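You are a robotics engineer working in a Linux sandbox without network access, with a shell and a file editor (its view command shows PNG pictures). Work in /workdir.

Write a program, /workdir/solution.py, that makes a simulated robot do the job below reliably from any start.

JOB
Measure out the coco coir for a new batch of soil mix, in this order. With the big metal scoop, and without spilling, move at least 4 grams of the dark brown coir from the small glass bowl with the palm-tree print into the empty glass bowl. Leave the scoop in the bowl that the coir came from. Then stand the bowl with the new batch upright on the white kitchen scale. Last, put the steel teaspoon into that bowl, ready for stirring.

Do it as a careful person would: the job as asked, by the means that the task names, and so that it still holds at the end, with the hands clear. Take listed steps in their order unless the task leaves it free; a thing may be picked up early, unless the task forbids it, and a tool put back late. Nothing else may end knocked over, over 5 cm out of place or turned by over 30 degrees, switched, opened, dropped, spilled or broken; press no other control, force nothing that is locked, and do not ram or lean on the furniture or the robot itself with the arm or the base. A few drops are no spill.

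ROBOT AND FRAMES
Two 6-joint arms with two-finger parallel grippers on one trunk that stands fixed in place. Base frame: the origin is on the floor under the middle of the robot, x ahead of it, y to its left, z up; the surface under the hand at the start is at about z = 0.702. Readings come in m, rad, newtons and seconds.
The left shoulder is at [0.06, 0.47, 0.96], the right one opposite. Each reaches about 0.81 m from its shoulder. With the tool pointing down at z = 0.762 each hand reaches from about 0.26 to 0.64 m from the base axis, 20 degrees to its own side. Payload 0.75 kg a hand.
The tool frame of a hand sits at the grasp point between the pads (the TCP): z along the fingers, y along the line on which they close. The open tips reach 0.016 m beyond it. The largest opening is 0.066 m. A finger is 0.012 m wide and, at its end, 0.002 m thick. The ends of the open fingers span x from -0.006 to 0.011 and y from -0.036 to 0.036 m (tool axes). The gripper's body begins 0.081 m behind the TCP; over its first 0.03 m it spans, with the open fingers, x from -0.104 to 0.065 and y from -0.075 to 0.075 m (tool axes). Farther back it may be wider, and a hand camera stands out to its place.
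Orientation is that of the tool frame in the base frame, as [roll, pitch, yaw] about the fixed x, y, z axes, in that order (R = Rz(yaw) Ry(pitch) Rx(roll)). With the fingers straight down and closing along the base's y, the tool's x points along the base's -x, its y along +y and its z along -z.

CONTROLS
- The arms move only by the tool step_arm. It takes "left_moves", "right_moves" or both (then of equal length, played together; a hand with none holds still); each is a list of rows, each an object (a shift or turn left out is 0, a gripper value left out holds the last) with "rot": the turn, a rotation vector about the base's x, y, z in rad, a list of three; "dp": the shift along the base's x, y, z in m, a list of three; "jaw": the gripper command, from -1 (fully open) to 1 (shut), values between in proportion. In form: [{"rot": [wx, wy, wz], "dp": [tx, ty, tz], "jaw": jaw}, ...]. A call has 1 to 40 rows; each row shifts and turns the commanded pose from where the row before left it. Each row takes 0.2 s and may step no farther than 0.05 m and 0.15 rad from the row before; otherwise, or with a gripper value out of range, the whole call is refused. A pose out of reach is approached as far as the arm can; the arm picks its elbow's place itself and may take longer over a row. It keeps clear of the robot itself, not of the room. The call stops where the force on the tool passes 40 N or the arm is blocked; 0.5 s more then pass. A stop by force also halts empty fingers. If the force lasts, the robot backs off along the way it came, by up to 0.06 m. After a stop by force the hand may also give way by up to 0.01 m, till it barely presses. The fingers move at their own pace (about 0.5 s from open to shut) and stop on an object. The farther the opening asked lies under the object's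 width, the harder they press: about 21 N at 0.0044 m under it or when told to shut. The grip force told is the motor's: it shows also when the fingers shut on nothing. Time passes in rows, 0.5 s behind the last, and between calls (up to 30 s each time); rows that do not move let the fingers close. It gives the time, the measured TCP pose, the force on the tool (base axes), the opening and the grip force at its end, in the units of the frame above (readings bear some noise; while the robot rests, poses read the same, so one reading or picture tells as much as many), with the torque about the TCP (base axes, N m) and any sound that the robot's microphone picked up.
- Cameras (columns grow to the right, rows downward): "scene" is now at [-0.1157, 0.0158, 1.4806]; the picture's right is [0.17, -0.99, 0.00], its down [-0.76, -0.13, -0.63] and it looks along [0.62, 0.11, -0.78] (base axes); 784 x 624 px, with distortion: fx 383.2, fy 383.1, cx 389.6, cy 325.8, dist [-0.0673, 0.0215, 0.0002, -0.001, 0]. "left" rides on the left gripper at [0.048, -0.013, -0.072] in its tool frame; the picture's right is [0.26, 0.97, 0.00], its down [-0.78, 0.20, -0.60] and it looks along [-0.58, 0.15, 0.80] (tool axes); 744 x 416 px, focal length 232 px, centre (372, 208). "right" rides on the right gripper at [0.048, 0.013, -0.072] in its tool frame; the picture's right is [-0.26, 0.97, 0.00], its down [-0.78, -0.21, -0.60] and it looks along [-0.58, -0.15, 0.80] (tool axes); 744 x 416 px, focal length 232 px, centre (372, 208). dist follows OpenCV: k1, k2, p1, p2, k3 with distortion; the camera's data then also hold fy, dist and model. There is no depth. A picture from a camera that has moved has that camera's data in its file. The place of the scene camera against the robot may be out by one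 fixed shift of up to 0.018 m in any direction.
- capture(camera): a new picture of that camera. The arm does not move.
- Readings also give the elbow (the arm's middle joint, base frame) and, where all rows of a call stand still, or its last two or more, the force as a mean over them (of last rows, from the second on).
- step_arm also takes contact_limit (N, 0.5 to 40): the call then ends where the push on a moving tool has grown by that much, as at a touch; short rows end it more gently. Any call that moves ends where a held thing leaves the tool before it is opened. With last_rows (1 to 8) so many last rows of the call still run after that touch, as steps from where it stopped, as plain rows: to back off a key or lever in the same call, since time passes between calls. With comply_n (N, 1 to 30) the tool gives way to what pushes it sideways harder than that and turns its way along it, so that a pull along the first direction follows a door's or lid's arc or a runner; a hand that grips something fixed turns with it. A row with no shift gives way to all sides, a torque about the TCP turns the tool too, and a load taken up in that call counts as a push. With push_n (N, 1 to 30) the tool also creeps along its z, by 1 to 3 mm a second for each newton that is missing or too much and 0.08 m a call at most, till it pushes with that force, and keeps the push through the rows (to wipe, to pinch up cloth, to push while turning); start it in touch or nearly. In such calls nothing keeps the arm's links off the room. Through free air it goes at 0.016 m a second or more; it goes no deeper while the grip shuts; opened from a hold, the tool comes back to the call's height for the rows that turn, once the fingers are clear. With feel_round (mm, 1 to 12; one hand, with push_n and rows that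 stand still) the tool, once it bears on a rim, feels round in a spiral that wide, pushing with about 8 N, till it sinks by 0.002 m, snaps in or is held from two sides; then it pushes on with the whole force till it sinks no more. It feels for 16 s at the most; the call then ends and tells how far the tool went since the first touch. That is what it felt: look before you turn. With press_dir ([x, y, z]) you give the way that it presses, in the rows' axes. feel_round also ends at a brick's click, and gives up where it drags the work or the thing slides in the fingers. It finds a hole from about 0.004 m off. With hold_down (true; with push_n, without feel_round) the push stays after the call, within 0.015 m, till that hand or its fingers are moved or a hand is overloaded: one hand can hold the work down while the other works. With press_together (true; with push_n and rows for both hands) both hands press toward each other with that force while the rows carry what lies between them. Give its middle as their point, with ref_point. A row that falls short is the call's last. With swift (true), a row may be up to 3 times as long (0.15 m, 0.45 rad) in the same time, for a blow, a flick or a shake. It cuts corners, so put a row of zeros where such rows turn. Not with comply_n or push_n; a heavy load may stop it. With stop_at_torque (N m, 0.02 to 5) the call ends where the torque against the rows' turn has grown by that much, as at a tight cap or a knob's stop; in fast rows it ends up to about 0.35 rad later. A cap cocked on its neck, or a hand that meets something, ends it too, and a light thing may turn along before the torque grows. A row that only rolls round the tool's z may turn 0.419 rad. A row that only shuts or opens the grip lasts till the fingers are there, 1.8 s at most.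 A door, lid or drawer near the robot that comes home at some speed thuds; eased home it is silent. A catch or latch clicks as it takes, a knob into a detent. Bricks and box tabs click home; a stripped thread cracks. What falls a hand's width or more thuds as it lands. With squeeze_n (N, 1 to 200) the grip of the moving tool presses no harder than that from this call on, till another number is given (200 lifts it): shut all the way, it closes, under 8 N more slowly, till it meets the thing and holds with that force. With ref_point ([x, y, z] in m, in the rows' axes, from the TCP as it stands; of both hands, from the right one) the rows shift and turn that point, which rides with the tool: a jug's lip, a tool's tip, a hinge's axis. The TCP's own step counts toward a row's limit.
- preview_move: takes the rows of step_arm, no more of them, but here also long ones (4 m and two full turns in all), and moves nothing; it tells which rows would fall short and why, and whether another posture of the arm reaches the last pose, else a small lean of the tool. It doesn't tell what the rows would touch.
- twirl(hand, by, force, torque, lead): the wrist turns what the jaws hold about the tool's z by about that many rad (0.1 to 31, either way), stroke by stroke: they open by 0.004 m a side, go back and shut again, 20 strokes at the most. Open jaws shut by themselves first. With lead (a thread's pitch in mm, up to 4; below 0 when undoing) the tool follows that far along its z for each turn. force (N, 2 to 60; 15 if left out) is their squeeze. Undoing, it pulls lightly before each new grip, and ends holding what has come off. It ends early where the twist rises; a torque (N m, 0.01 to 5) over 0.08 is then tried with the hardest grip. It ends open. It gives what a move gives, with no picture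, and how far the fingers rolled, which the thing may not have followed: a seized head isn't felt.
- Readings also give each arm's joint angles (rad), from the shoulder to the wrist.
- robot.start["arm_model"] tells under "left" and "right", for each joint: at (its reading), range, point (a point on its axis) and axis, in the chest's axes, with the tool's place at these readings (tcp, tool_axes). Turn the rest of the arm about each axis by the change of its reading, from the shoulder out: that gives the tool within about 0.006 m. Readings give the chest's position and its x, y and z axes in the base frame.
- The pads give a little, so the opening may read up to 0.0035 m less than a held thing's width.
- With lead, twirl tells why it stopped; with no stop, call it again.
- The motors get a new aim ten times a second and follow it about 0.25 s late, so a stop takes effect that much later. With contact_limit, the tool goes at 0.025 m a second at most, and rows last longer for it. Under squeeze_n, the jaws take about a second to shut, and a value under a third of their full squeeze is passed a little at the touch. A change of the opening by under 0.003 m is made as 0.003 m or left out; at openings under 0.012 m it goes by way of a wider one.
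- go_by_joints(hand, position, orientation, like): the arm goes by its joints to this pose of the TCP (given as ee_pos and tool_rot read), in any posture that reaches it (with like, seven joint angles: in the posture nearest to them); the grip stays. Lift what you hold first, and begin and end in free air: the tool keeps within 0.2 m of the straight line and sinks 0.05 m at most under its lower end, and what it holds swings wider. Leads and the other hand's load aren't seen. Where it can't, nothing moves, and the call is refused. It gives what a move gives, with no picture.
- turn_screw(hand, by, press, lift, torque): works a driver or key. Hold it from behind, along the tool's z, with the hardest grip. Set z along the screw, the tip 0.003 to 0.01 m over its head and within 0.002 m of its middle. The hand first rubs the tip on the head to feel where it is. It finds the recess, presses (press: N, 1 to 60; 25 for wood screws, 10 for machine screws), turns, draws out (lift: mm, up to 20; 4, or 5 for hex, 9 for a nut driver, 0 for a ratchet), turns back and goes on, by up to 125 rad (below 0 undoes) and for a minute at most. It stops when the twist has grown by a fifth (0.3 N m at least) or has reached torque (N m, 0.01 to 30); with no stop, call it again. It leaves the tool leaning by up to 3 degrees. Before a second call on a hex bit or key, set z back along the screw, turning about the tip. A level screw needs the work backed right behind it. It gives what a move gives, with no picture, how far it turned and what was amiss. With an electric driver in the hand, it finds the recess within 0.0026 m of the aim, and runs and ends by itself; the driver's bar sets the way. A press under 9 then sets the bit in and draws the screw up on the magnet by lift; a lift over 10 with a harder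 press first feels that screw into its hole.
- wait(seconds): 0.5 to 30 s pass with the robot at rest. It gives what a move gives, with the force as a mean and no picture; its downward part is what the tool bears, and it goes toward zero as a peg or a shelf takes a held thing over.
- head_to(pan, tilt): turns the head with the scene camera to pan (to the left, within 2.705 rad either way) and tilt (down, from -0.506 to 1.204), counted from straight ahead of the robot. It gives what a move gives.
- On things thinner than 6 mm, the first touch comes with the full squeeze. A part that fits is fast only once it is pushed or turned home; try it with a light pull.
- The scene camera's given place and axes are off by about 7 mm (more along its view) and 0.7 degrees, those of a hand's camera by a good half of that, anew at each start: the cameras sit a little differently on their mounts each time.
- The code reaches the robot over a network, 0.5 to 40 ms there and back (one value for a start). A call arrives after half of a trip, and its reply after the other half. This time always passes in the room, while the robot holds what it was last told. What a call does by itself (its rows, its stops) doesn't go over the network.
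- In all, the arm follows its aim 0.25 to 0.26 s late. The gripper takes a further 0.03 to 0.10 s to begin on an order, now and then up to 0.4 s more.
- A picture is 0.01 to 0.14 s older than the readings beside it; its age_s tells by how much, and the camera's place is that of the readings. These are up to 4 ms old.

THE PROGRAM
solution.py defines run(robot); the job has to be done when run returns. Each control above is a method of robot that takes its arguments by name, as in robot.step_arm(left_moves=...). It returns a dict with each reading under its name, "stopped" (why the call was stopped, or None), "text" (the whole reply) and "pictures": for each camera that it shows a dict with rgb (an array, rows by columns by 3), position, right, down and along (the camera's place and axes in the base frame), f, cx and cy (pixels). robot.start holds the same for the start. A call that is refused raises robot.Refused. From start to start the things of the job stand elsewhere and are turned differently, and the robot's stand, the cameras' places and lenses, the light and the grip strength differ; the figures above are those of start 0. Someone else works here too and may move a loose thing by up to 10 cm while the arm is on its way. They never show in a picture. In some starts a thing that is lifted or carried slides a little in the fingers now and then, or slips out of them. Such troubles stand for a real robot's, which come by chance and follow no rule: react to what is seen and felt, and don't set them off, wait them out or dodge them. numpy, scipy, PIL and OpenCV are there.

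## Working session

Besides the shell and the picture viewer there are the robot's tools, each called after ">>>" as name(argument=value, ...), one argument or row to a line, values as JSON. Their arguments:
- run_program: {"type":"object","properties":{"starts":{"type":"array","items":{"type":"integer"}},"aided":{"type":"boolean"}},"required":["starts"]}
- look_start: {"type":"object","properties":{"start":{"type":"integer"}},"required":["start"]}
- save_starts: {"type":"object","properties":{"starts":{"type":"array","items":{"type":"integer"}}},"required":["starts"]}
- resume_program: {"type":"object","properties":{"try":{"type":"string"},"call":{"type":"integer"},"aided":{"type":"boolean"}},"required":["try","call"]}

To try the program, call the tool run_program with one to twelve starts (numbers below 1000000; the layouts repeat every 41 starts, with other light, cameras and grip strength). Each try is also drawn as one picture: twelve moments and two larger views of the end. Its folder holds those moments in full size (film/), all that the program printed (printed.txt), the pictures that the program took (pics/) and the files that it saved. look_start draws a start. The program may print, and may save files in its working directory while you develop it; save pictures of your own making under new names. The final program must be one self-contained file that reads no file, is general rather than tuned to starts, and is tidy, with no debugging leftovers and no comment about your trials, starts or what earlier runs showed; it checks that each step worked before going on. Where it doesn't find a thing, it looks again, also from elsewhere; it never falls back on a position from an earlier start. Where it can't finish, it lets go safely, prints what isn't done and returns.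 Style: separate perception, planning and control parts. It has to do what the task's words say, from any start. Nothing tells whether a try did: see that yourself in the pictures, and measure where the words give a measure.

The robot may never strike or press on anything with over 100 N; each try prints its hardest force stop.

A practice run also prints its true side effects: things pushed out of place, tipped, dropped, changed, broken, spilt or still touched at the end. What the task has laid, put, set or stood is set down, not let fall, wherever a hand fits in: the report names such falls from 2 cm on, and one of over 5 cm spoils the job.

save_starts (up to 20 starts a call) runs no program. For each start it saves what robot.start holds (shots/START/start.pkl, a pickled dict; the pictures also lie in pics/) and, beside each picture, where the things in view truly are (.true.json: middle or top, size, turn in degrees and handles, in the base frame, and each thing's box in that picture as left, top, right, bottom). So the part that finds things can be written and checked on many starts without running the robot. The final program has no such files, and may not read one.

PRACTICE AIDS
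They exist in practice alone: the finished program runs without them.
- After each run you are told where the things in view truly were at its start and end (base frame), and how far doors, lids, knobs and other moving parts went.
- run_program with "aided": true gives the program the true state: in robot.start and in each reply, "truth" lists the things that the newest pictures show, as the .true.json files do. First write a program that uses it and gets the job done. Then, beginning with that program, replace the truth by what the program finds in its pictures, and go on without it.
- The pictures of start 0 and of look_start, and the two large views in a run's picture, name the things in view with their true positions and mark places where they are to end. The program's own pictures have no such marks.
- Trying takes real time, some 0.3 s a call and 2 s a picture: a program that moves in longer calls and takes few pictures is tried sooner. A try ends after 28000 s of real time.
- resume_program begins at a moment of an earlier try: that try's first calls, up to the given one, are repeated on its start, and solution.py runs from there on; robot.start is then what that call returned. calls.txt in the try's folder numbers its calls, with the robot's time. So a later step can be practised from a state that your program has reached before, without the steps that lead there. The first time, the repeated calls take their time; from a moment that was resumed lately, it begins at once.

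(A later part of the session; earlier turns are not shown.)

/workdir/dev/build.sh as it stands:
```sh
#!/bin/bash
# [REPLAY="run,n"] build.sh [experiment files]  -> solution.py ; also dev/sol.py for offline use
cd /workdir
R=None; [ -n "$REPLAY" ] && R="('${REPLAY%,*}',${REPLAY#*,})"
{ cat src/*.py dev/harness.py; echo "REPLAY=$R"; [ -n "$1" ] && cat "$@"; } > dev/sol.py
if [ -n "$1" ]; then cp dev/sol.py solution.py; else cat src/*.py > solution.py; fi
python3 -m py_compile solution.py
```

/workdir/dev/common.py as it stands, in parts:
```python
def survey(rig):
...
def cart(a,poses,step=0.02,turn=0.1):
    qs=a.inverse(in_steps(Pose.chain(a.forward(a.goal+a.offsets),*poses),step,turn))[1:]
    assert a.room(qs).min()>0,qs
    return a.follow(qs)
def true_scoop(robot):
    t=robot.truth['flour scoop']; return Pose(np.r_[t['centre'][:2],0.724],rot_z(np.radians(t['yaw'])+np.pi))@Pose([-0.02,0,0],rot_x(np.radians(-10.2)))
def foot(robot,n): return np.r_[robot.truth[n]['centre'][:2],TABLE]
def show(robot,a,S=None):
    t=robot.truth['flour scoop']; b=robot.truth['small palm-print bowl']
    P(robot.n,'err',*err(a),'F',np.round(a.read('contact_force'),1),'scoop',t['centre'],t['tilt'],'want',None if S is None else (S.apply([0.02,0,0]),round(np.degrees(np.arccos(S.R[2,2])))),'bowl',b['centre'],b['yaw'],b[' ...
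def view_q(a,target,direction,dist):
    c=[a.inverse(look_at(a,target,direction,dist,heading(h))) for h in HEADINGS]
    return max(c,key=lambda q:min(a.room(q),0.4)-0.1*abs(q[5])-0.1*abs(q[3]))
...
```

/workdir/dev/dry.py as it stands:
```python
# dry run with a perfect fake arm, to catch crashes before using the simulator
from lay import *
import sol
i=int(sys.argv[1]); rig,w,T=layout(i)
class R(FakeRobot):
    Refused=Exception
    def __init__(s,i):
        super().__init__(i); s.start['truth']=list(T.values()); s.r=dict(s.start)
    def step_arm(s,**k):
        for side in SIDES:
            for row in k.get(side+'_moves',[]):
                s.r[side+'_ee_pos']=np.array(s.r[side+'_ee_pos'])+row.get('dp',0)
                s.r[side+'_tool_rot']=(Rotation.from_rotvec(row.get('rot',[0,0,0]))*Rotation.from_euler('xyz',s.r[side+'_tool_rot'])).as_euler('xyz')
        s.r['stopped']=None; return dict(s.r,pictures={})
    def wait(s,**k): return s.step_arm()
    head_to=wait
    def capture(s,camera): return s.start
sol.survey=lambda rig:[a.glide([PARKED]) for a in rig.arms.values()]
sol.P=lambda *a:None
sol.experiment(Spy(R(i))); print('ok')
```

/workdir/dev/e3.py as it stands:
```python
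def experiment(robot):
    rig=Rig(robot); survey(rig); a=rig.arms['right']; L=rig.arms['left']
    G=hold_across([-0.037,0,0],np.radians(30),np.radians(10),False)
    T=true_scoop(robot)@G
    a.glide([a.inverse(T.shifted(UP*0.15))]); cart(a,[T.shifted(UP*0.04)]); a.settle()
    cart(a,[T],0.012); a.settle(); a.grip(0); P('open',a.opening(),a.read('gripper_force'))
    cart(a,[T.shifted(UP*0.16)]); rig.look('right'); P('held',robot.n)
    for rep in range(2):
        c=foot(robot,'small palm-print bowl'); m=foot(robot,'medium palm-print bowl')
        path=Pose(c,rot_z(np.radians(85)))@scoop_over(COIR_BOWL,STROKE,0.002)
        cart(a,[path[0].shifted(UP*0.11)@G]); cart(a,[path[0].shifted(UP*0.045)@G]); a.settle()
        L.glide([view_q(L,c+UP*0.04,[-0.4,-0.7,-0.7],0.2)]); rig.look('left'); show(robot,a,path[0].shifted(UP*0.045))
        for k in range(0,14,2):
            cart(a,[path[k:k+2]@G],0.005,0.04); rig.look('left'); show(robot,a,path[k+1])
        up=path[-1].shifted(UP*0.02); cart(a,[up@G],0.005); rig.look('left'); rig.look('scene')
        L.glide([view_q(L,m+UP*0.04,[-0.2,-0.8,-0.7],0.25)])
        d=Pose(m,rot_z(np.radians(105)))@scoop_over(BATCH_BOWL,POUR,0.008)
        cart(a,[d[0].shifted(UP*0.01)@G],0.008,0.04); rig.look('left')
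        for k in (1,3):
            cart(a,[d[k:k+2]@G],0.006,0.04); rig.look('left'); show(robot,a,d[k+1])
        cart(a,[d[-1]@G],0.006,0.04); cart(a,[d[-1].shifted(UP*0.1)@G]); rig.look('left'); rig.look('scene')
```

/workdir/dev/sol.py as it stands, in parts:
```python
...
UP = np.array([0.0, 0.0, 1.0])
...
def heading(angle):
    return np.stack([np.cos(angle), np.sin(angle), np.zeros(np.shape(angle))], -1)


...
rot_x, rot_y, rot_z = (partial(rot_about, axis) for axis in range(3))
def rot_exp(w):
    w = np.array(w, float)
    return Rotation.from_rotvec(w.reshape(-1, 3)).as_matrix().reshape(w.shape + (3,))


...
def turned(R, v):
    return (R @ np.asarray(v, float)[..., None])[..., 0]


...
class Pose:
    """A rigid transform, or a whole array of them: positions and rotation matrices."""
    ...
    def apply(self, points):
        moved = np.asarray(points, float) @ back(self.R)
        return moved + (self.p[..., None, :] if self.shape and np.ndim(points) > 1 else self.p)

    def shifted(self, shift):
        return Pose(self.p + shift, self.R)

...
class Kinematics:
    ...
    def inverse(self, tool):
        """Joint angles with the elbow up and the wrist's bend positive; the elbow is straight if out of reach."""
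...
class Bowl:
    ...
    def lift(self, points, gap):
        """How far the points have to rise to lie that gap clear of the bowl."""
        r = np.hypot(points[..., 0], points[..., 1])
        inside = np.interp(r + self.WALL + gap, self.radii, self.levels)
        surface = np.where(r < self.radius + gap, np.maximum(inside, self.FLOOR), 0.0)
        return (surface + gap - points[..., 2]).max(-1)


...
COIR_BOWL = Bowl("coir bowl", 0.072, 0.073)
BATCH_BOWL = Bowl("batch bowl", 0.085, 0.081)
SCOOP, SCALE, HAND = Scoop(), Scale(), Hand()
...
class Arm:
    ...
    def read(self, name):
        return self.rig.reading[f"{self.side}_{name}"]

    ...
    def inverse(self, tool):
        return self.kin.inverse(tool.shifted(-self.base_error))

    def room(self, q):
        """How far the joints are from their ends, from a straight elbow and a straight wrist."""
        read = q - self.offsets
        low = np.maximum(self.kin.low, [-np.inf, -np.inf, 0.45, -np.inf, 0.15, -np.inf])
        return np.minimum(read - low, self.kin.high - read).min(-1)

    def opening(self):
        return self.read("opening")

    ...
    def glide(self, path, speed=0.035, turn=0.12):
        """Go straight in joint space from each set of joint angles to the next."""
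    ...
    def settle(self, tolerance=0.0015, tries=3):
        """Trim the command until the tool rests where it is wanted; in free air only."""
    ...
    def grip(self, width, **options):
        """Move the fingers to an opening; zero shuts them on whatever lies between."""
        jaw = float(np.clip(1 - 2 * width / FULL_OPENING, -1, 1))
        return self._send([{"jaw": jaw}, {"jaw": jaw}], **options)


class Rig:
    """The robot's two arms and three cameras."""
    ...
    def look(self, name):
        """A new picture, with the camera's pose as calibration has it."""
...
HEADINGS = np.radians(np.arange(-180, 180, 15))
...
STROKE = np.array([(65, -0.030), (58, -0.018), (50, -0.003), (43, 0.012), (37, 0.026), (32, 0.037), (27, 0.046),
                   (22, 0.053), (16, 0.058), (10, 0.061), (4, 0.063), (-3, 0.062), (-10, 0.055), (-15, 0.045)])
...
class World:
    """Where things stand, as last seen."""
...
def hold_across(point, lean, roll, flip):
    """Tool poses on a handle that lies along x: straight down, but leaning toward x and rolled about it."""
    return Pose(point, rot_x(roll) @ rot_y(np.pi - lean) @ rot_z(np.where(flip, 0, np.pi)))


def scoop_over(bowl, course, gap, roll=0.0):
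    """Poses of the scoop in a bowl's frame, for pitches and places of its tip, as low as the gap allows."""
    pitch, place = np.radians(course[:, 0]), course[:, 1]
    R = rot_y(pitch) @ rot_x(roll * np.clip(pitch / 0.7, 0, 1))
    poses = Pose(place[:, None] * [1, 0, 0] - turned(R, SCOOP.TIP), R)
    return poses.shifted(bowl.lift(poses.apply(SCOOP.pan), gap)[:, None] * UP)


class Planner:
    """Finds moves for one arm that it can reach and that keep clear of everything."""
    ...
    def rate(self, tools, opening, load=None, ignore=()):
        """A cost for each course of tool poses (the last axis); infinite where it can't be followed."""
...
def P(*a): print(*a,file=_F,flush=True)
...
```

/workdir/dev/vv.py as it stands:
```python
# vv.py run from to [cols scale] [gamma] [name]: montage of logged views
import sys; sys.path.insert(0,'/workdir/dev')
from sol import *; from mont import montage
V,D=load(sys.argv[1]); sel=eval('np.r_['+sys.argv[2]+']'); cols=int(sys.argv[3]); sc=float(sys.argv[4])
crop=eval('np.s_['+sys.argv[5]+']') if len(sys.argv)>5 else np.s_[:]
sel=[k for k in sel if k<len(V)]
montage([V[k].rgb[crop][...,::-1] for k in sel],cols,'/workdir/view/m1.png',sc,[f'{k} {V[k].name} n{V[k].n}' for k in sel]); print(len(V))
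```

View /workdir/view/m2.png

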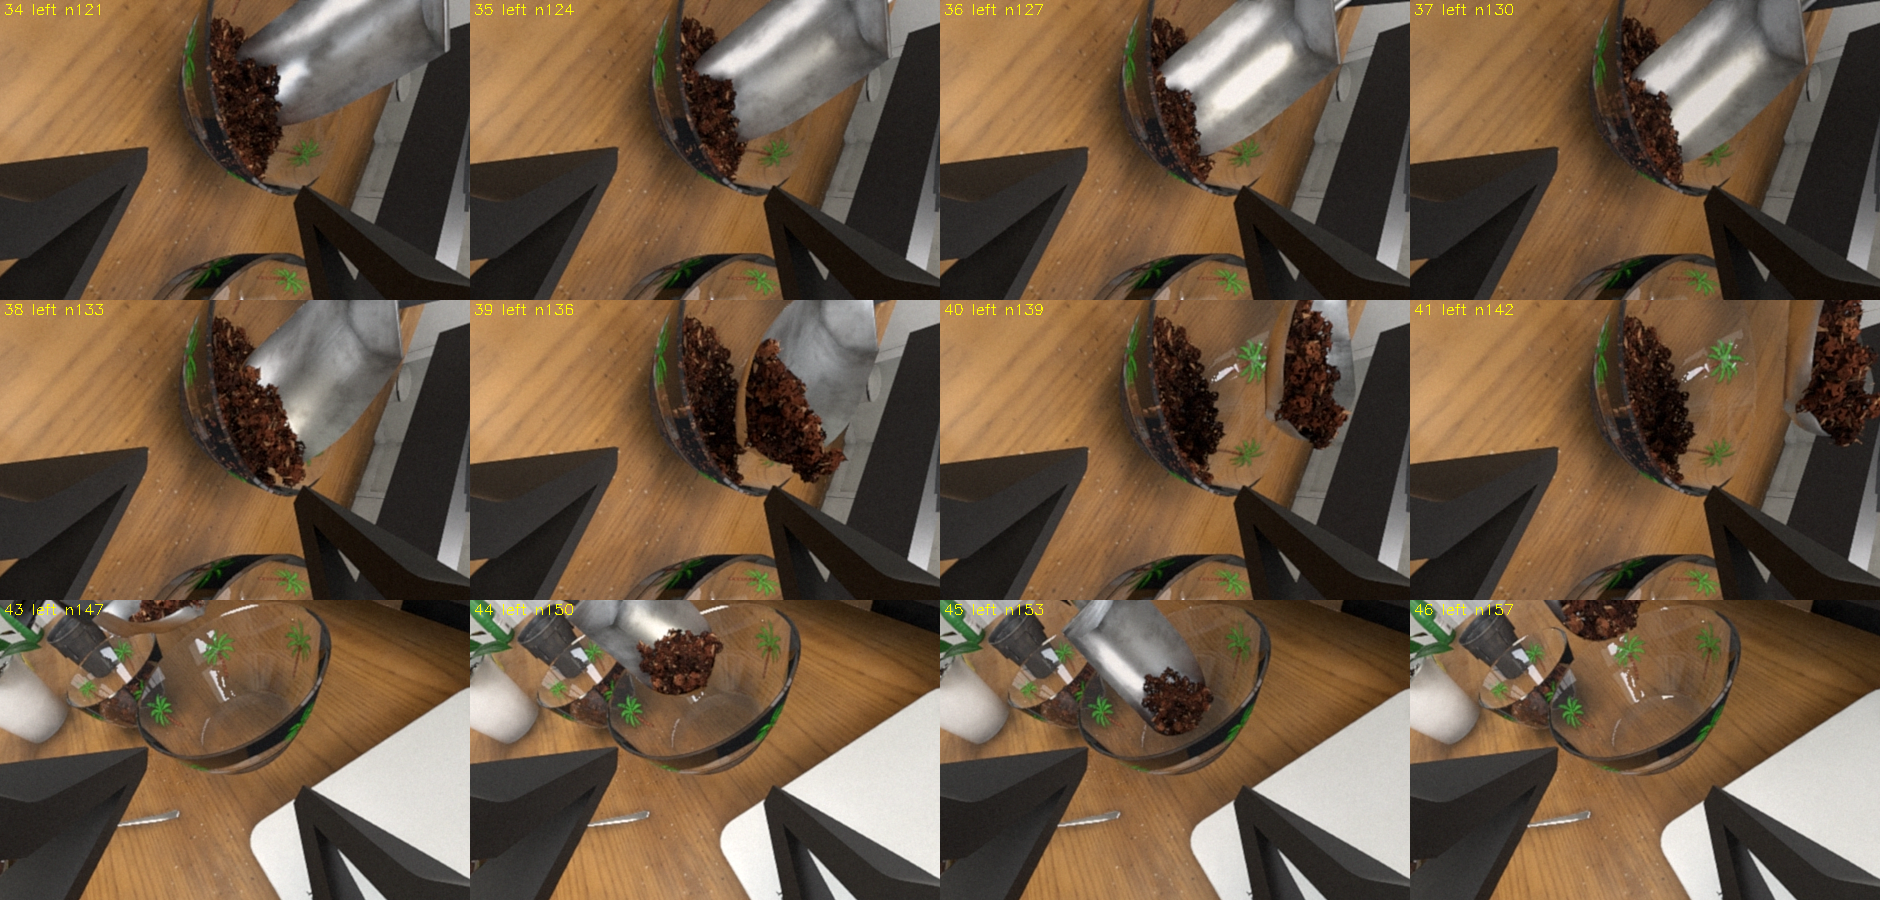

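View /workdir/view/m1.png

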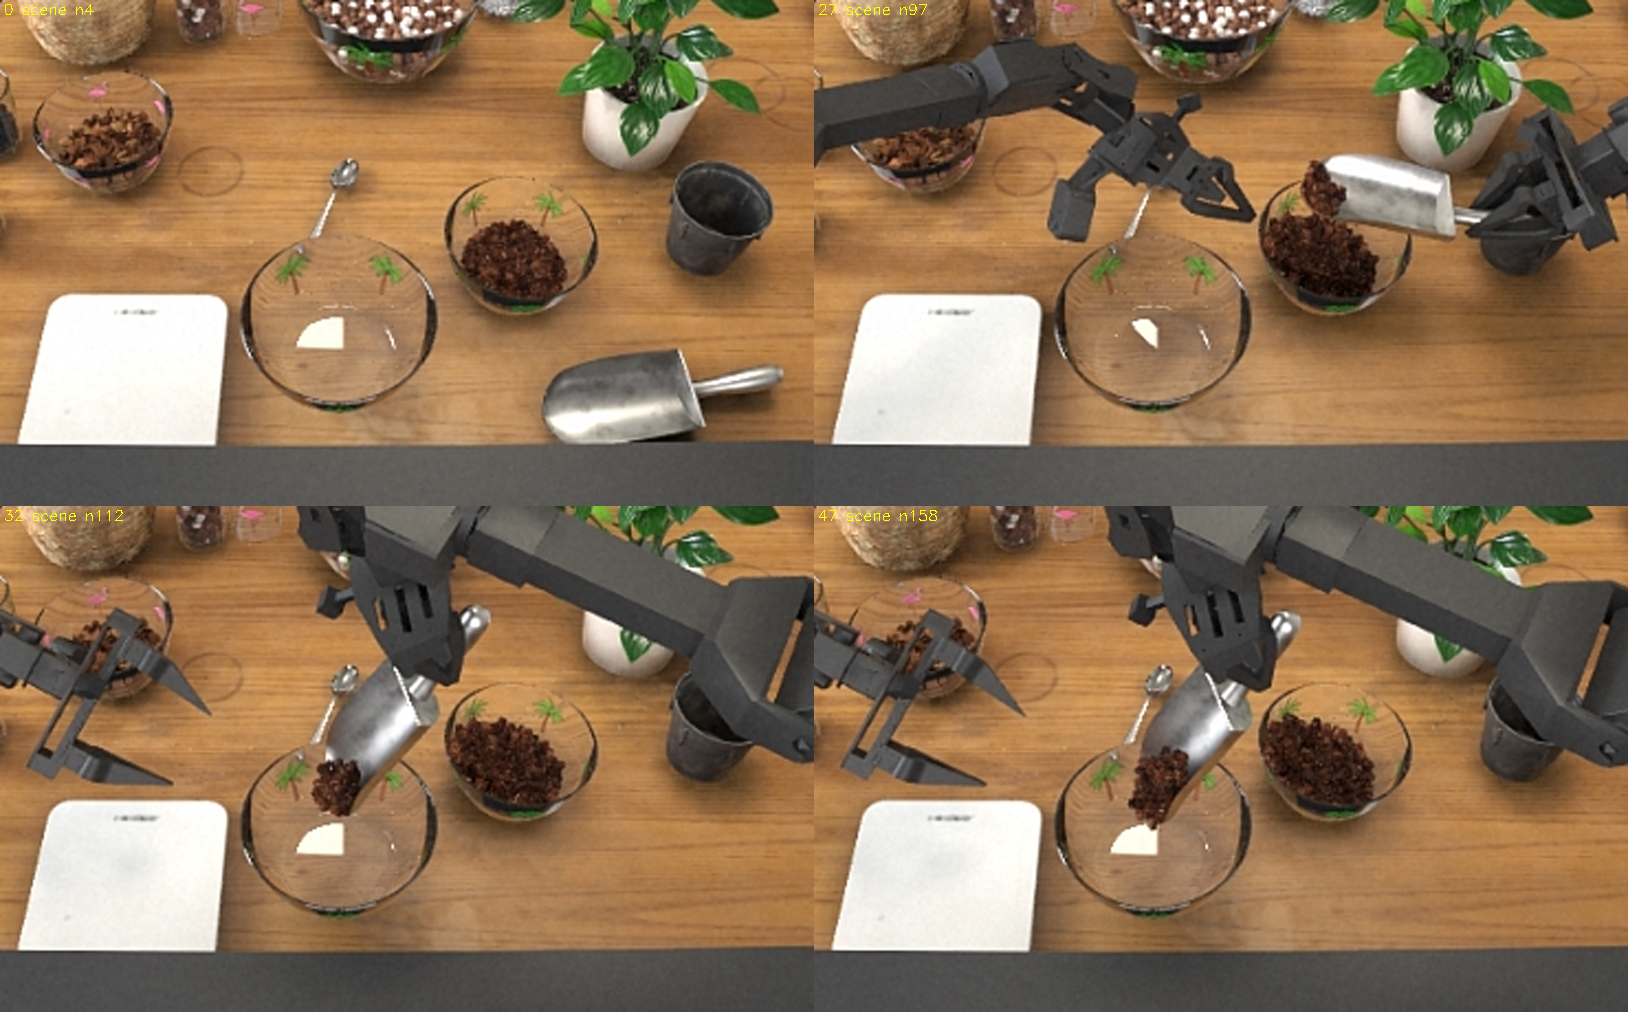

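```bash
cd /workdir; python3 - <<'E'
s=open('dev/e3.py').read()
a=s.index("        cart(a,[d[-1]@G],0.006,0.04);")
s=s[:a]+'''        P('resume here',robot.n)
        more=np.array([(p,0.0) for p in (55,61,67,73,79,85)])
        d=Pose(m,rot_z(np.radians(105)))@scoop_over(BATCH_BOWL,more,0.02)
        for k in range(len(more)):
            P(a.room(a.inverse(d[k]@G)))
            if a.room(a.inverse(d[k]@G))<0.02: break
            cart(a,[d[k]@G],0.006,0.04); rig.look('left'); show(robot,a,d[k])
        rig.look('scene'); return
'''
open('dev/e4.py','w').write(s)
E
REPLAY=010_start8,107 dev/build.sh dev/common.py dev/e4.py; cd dev; python3 dry.py 8
```

```text
ok
```

>>> resume_program(
  try="010_start8",
  call=107,
  aided=true,
)

```text
start 8: the program ran to its end; ended at 175 s after 7 calls; force stops 0; side effects: scoop is still touched; picture: runs/011_start8/film.png
truly, at the start (base frame, m): flour scoop middle [0.27, -0.291, 0.723], turned -81.0 degrees; small palm-print bowl middle [0.41, -0.17, 0.738], turned -90.0 degrees; medium palm-print bowl middle [0.32, 0.0, 0.742], turned -90.0 degrees; kitchen scale pan top [0.288, 0.19, 0.72], turned -90.0 degrees; teaspoon middle [0.493, 0.012, 0.709], turned -23.0 degrees; small nursery pot middle [0.445, -0.37, 0.744], turned -90.0 degrees; kitchen scale tare button middle [0.184, 0.135, 0.721], slid to -0.0 (shut 0.0, open 0.002); kitchen scale middle [0.27, 0.19, 0.711], turned -90.0 degrees; potted climbing plant middle [0.64, -0.32, 0.815], turned -90.0 degrees
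truly, at the end (base frame, m): flour scoop middle [0.327, -0.036, 0.836], turned -74.0 degrees; small palm-print bowl middle [0.41, -0.17, 0.738], turned -90.0 degrees; medium palm-print bowl middle [0.32, 0.0, 0.742], turned -90.0 degrees; kitchen scale pan top [0.288, 0.19, 0.72], turned -90.0 degrees; teaspoon middle [0.493, 0.012, 0.709], turned -23.0 degrees; kitchen scale middle [0.27, 0.19, 0.711], turned -90.0 degrees; kitchen scale tare button middle [0.184, 0.135, 0.721], slid to -0.0 (shut 0.0, open 0.002); small flamingo bowl middle [0.56, 0.245, 0.738], turned -35.0 degrees; plain glass tumbler middle [0.465, 0.375, 0.745], turned -20.0 degrees; palm-print tumbler middle [0.59, 0.385, 0.745], turned 0.0 degrees; small nursery pot middle [0.445, -0.37, 0.744], turned -90.0 degrees; potted climbing plant middle [0.64, -0.32, 0.815], turned -90.0 degrees; paper cocktail parasol middle [0.771, 0.169, 0.83], turned -85.0 degrees; tall flamingo glass middle [0.779, 0.17, 0.782], turned -90.0 degrees; flamingo stirrer middle [0.788, 0.179, 0.808], turned -89.0 degrees; spotted paper straw middle [0.792, 0.165, 0.825], turned -88.0 degrees
truly, parts that move: kitchen scale tare button slides from 0 (shut) to 2 (open) mm: -0 at the start, -0 to -0 on the way, -0 at the end
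```

```bash
cd /workdir; tail -6 runs/011_start8/out.txt; python3 dev/vv.py 011_start8 30:38 2 1.2
```

```text
resume here 107
0.3719987407290283
110 err [-0.1  0.9  2.9] [ 0.4 -0.7 -0.4] F [-12.5 -21.5  -2.3] scoop [0.33, -0.046, 0.832] 56 want (array([ 0.332, -0.046,  0.83 ]), 55) bowl [0.41, -0.17, 0.738] -90.0 0
0.19437041627494328
113 err [-0.1  0.7  2.4] [ 0.4 -0.7 -0.2] F [-14.1 -26.2  -2.7] scoop [0.327, -0.036, 0.836] 62 want (array([ 0.33 , -0.036,  0.834]), 61) bowl [0.41, -0.17, 0.738] -90.0 0
-0.2460429229051265
34
```

View /workdir/view/m1.png

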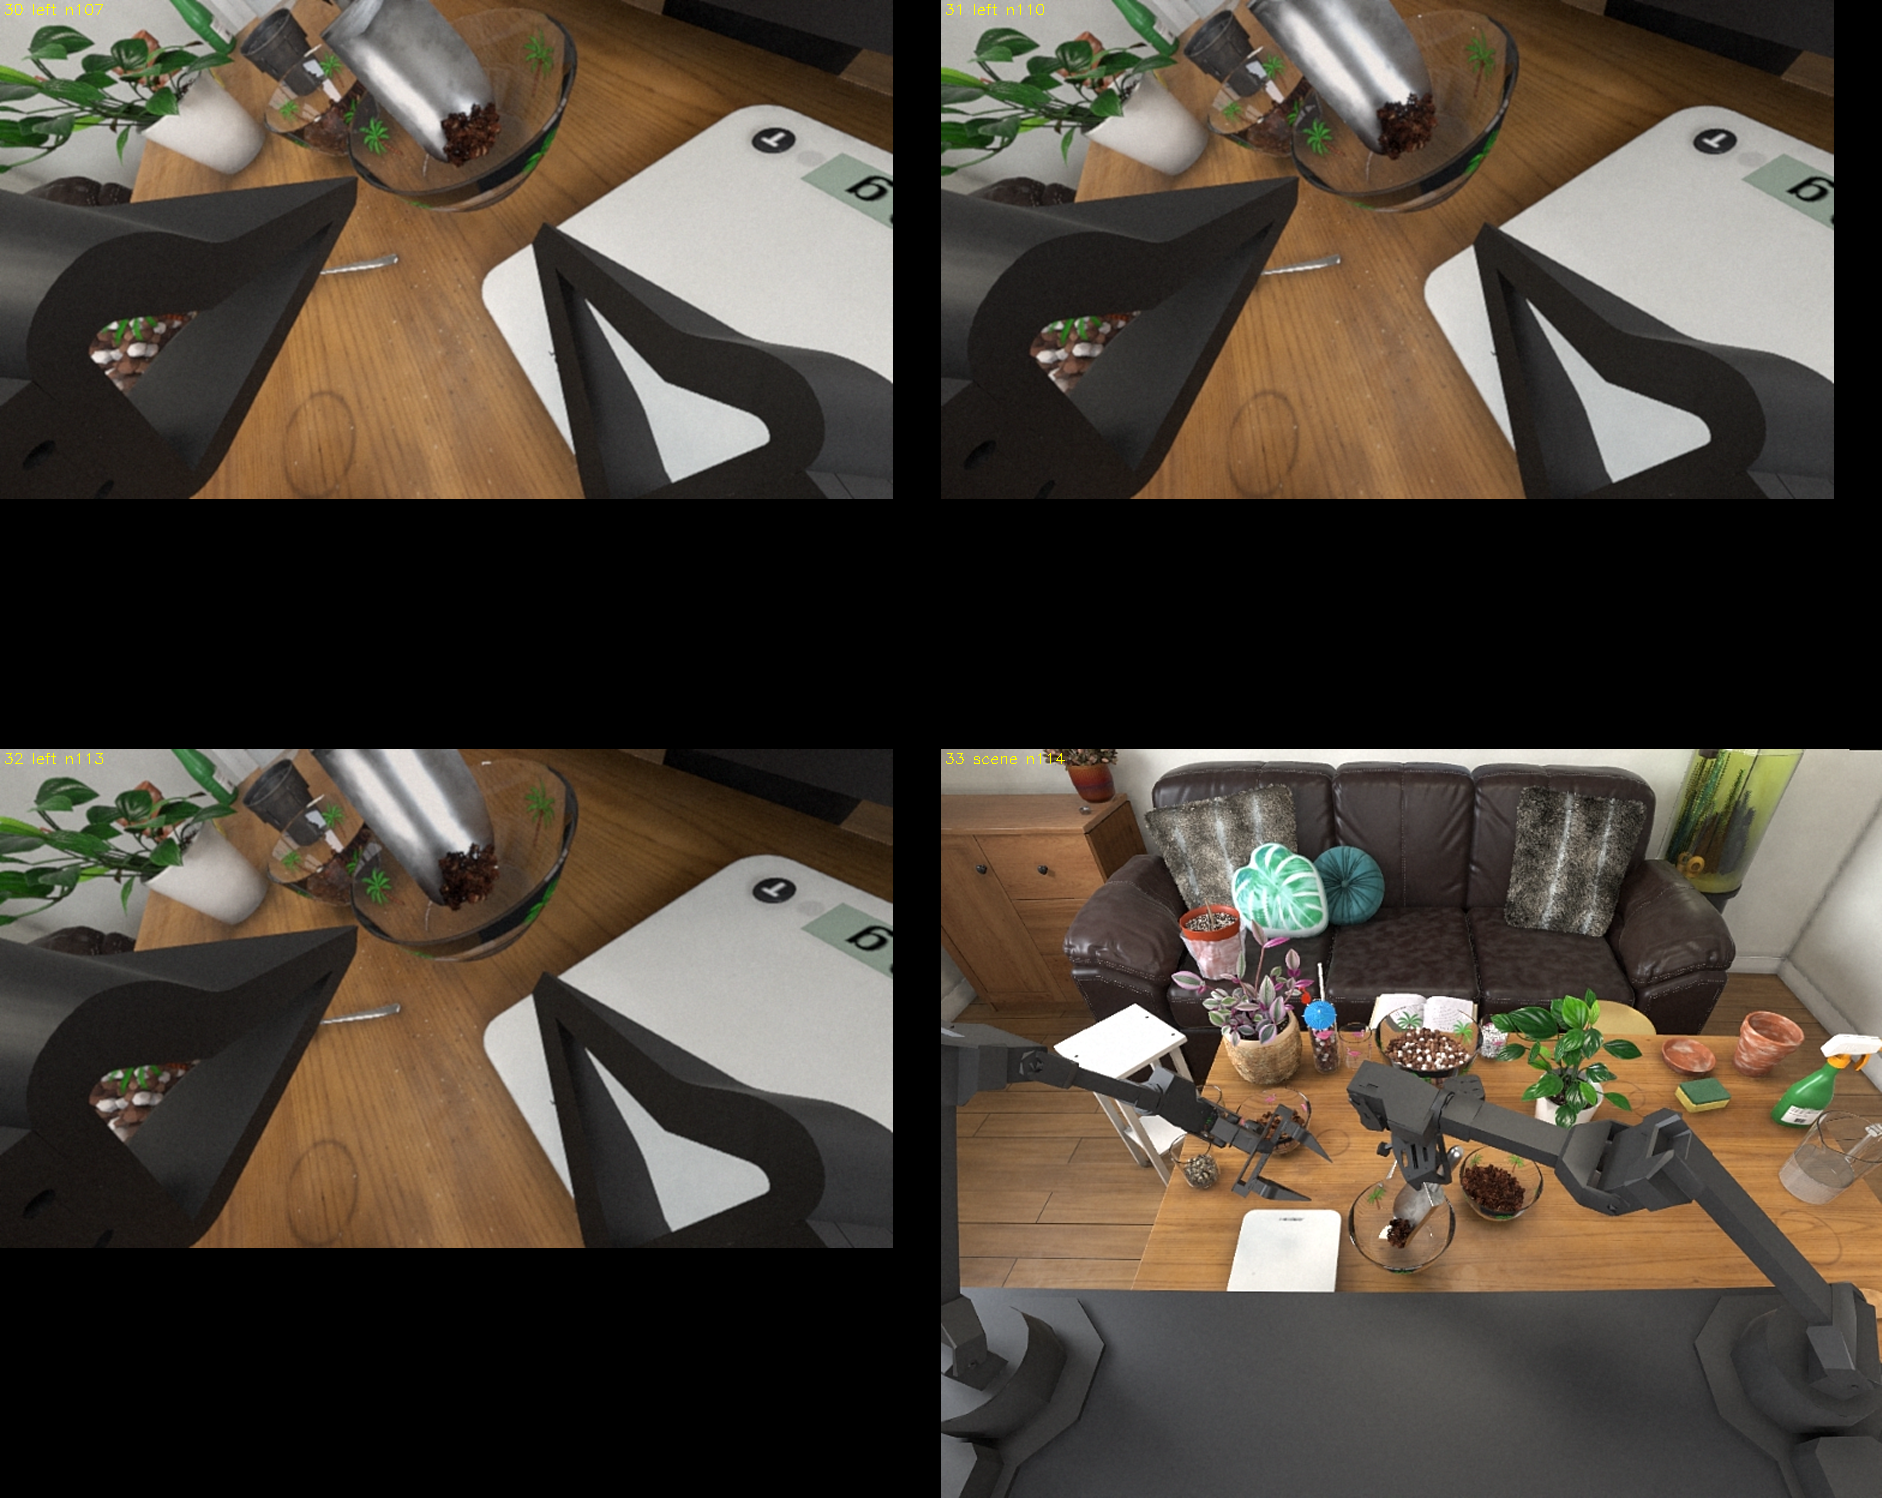

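```bash
cd /workdir; cat > dev/e4.py <<'E'
def pour(bowl,way,overturn,gap):
    R=rot_exp(overturn[:,None]*heading(way+np.pi/2))
    place=np.interp(overturn,[0.3,1.4],[0.0,0.0])
    poses=Pose(place[:,None]*[1,0,0]-turned(R,[0.112,0,-0.01]),R)
    return poses.shifted(bowl.lift(poses.apply(SCOOP.pan),gap)[:,None]*UP)
def experiment(robot):
    rig=Rig(robot); survey(rig); a=rig.arms['right']; L=rig.arms['left']
    G=hold_across([-0.037,0,0],np.radians(30),np.radians(10),False)
    T=true_scoop(robot)@G
    a.glide([a.inverse(T.shifted(UP*0.15))]); cart(a,[T.shifted(UP*0.04)]); a.settle()
    cart(a,[T],0.012); a.settle(); a.grip(0); P('open',a.opening(),a.read('gripper_force'))
    cart(a,[T.shifted(UP*0.16)]); rig.look('right'); P('held',robot.n)
    for rep in range(2):
        c=foot(robot,'small palm-print bowl'); m=foot(robot,'medium palm-print bowl')
        path=Pose(c,rot_z(np.radians(85)))@scoop_over(COIR_BOWL,STROKE,0.002)
        cart(a,[path[0].shifted(UP*0.11)@G]); cart(a,[path[0].shifted(UP*0.045)@G]); a.settle()
        L.glide([view_q(L,c+UP*0.04,[-0.4,-0.7,-0.7],0.2)]); rig.look('left'); show(robot,a,path[0].shifted(UP*0.045))
        for k in range(0,14,2):
            cart(a,[path[k:k+2]@G],0.005,0.04); rig.look('left'); show(robot,a,path[k+1])
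        up=path[-1].shifted(UP*0.02); cart(a,[up@G],0.005); rig.look('left'); rig.look('scene')
        P('resume',robot.n)
        L.glide([view_q(L,m+UP*0.04,[-0.3,-0.8,-0.7],0.22)])
        w=World(); w.poses[COIR_BOWL]=Pose(c); w.poses[BATCH_BOWL]=Pose(m); pl=Planner(a,w)
        d=Pose(m,rot_z(HEADINGS))[:,None]@pour(BATCH_BOWL,np.radians(35),np.radians([0,15,30,45,55,63,71,79,87,95,103]),0.01)
        cost=pl.rate(d@G,0.018); print(cost); d=d[cost.argmin()]; print(a.inverse(d@G))
        cart(a,[d[0].shifted(UP*0.01)@G],0.008,0.04); cart(a,[d[:3]@G],0.008,0.04)
        for k in range(3,11):
            cart(a,[d[k]@G],0.006,0.04); rig.look('left'); show(robot,a,d[k])
        rig.look('scene'); return
E
REPLAY=010_start8,97 dev/build.sh dev/common.py dev/e4.py; cd dev; python3 dry.py 8
```

```text
[  inf   inf   inf   inf   inf   inf   inf   inf   inf   inf   inf   inf   inf   inf   inf   inf   inf   inf   inf 1.915   inf   inf   inf   inf]
[[ 0.591  0.531  1.777  0.701  0.942  1.493]
 [ 0.717  0.426  1.814  0.396  0.815  1.79 ]
 [ 0.876  0.372  1.819  0.003  0.786  2.186]
 [ 1.051  0.384  1.787 -0.367  0.883  2.564]
 [ 1.166  0.429  1.74  -0.553  1.007  2.75 ]
 [ 1.252  0.482  1.686 -0.665  1.128  2.856]
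 [ 1.33   0.544  1.617 -0.751  1.265  2.922]
 [ 1.399  0.618  1.537 -0.825  1.405  2.961]
 [ 1.458  0.699  1.447 -0.893  1.546  2.973]
 [ 1.508  0.79   1.349 -0.962  1.681  2.965]
 [ 1.549  0.889  1.245 -1.039  1.808  2.94 ]]
ok
```

>>> resume_program(
  try="010_start8",
  call=97,
  aided=true,
)

```text
start 8: the program ran to its end; ended at 184 s after 28 calls; force stops 0; side effects: scoop is still touched; picture: runs/012_start8/film.png
truly, at the start (base frame, m): flour scoop middle [0.27, -0.291, 0.723], turned -81.0 degrees; small palm-print bowl middle [0.41, -0.17, 0.738], turned -90.0 degrees; medium palm-print bowl middle [0.32, 0.0, 0.742], turned -90.0 degrees; kitchen scale pan top [0.288, 0.19, 0.72], turned -90.0 degrees; teaspoon middle [0.493, 0.012, 0.709], turned -23.0 degrees; small nursery pot middle [0.445, -0.37, 0.744], turned -90.0 degrees; kitchen scale tare button middle [0.184, 0.135, 0.721], slid to -0.0 (shut 0.0, open 0.002); kitchen scale middle [0.27, 0.19, 0.711], turned -90.0 degrees; potted climbing plant middle [0.64, -0.32, 0.815], turned -90.0 degrees
truly, at the end (base frame, m): flour scoop middle [0.267, -0.027, 0.839], turned -148.0 degrees; small palm-print bowl middle [0.41, -0.17, 0.738], turned -90.0 degrees; medium palm-print bowl middle [0.338, 0.0, 0.742], turned -67.0 degrees; kitchen scale pan top [0.288, 0.19, 0.72], turned -90.0 degrees; teaspoon middle [0.493, 0.012, 0.709], turned -23.0 degrees; kitchen scale middle [0.27, 0.19, 0.711], turned -90.0 degrees; kitchen scale tare button middle [0.184, 0.135, 0.721], slid to -0.0 (shut 0.0, open 0.002); small flamingo bowl middle [0.562, 0.246, 0.738], turned -35.0 degrees; plain glass tumbler middle [0.465, 0.375, 0.745], turned -20.0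 degrees; palm-print tumbler middle [0.59, 0.385, 0.745], turned 0.0 degrees; paper cocktail parasol middle [0.771, 0.169, 0.83], turned -85.0 degrees; tall flamingo glass middle [0.779, 0.17, 0.782], turned -90.0 degrees; big palm-print bowl middle [0.75, -0.056, 0.758], turned -90.0 degrees; small nursery pot middle [0.445, -0.37, 0.744], turned -90.0 degrees; spotted paper straw middle [0.792, 0.165, 0.825], turned -88.0 degrees; flamingo stirrer middle [0.788, 0.179, 0.808], turned -89.0 degrees
truly, parts that move: kitchen scale tare button slides from 0 (shut) to 2 (open) mm: -0 at the start, -0 to -0 on the way, -0 at the end
[  inf   inf   inf   inf   inf   inf   inf   inf   inf   inf   inf   inf   inf   inf   inf   inf   inf   inf   inf 1.987   inf   inf   inf   inf]
[[ 0.591  0.528  1.778  0.7    0.944  1.495]
 [ 0.717  0.423  1.814  0.395  0.817  1.791]
 [ 0.876  0.369  1.82   0.003  0.789  2.186]
 [ 1.052  0.381  1.787 -0.367  0.886  2.563]
 [ 1.167  0.426  1.74  -0.552  1.01   2.749]
 [ 1.252  0.48   1.687 -0.664  1.13   2.855]
 [ 1.33   0.541  1.618 -0.751  1.267  2.921]
 [ 1.399  0.616  1.538 -0.824  1.406  2.959]
 [ 1.459  0.696  1.447 -0.893  1.547  2.971]
 [ 1.509  0.787  1.35  -0.962  1.682  2.964]
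 [ 1.549  0.886  1.247 -1.039  1.809  2.939]]
```

```bash
cd /workdir; tail -9 runs/012_start8/out.txt; python3 dev/vv.py 012_start8 28:37 3 0.85
```

```text
resume 97
103 err [-0.6 -0.3  5.3] [ 0.8 -0.7 -0.9] F [ -5.5 -12.    1.1] scoop [0.319, -0.071, 0.827] 40 want (array([ 0.321, -0.07 ,  0.823]), 45) bowl [0.41, -0.17, 0.738] -90.0 0
106 err [-1.2 -0.4  3.7] [ 0.6 -0.3 -0.8] F [ -3.8 -13.1   0.8] scoop [0.31, -0.064, 0.825] 49 want (array([ 0.313, -0.063,  0.822]), 55) bowl [0.41, -0.17, 0.738] -90.0 0
109 err [-1.4 -1.   3.3] [ 0.7 -0.3 -0.7] F [ -3.4 -13.3   0.7] scoop [0.302, -0.059, 0.824] 57 want (array([ 0.305, -0.057,  0.822]), 63) bowl [0.41, -0.17, 0.738] -90.0 0
112 err [ 0.  -1.7  4.3] [ 0.8 -0.3 -0.8] F [-1.1 -7.5  1.6] scoop [0.296, -0.053, 0.828] 65 want (array([ 0.298, -0.05 ,  0.825]), 71) bowl [0.41, -0.17, 0.738] -90.0 0
115 err [ 1.  -0.2  3.4] [ 1.  -0.2 -0.6] F [  0.1 -14.6   1.5] scoop [0.289, -0.044, 0.831] 73 want (array([ 0.29 , -0.043,  0.829]), 79) bowl [0.41, -0.17, 0.738] -90.0 0
118 err [ 2.1 -1.9  2.2] [ 1.  -0.  -0.4] F [ -0.2 -14.9   3.2] scoop [0.282, -0.04, 0.834] 80 want (array([ 0.281, -0.037,  0.834]), 87) bowl [0.41, -0.17, 0.738] -90.0 0
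121 err [ 1.8 -2.2  3. ] [ 0.6  0.2 -0.2] F [  2.  -15.7   2.1] scoop [0.274, -0.034, 0.838] 88 want (array([ 0.273, -0.03 ,  0.837]), 95) bowl [0.41, -0.17, 0.738] -90.0 0
124 err [ 2.7 -1.6  2.6] [0.3 0.1 0.2] F [  1.7 -16.4   3.4] scoop [0.267, -0.027, 0.839] 97 want (array([ 0.266, -0.023,  0.839]), 103) bowl [0.41, -0.17, 0.738] -90.0 0
37
```

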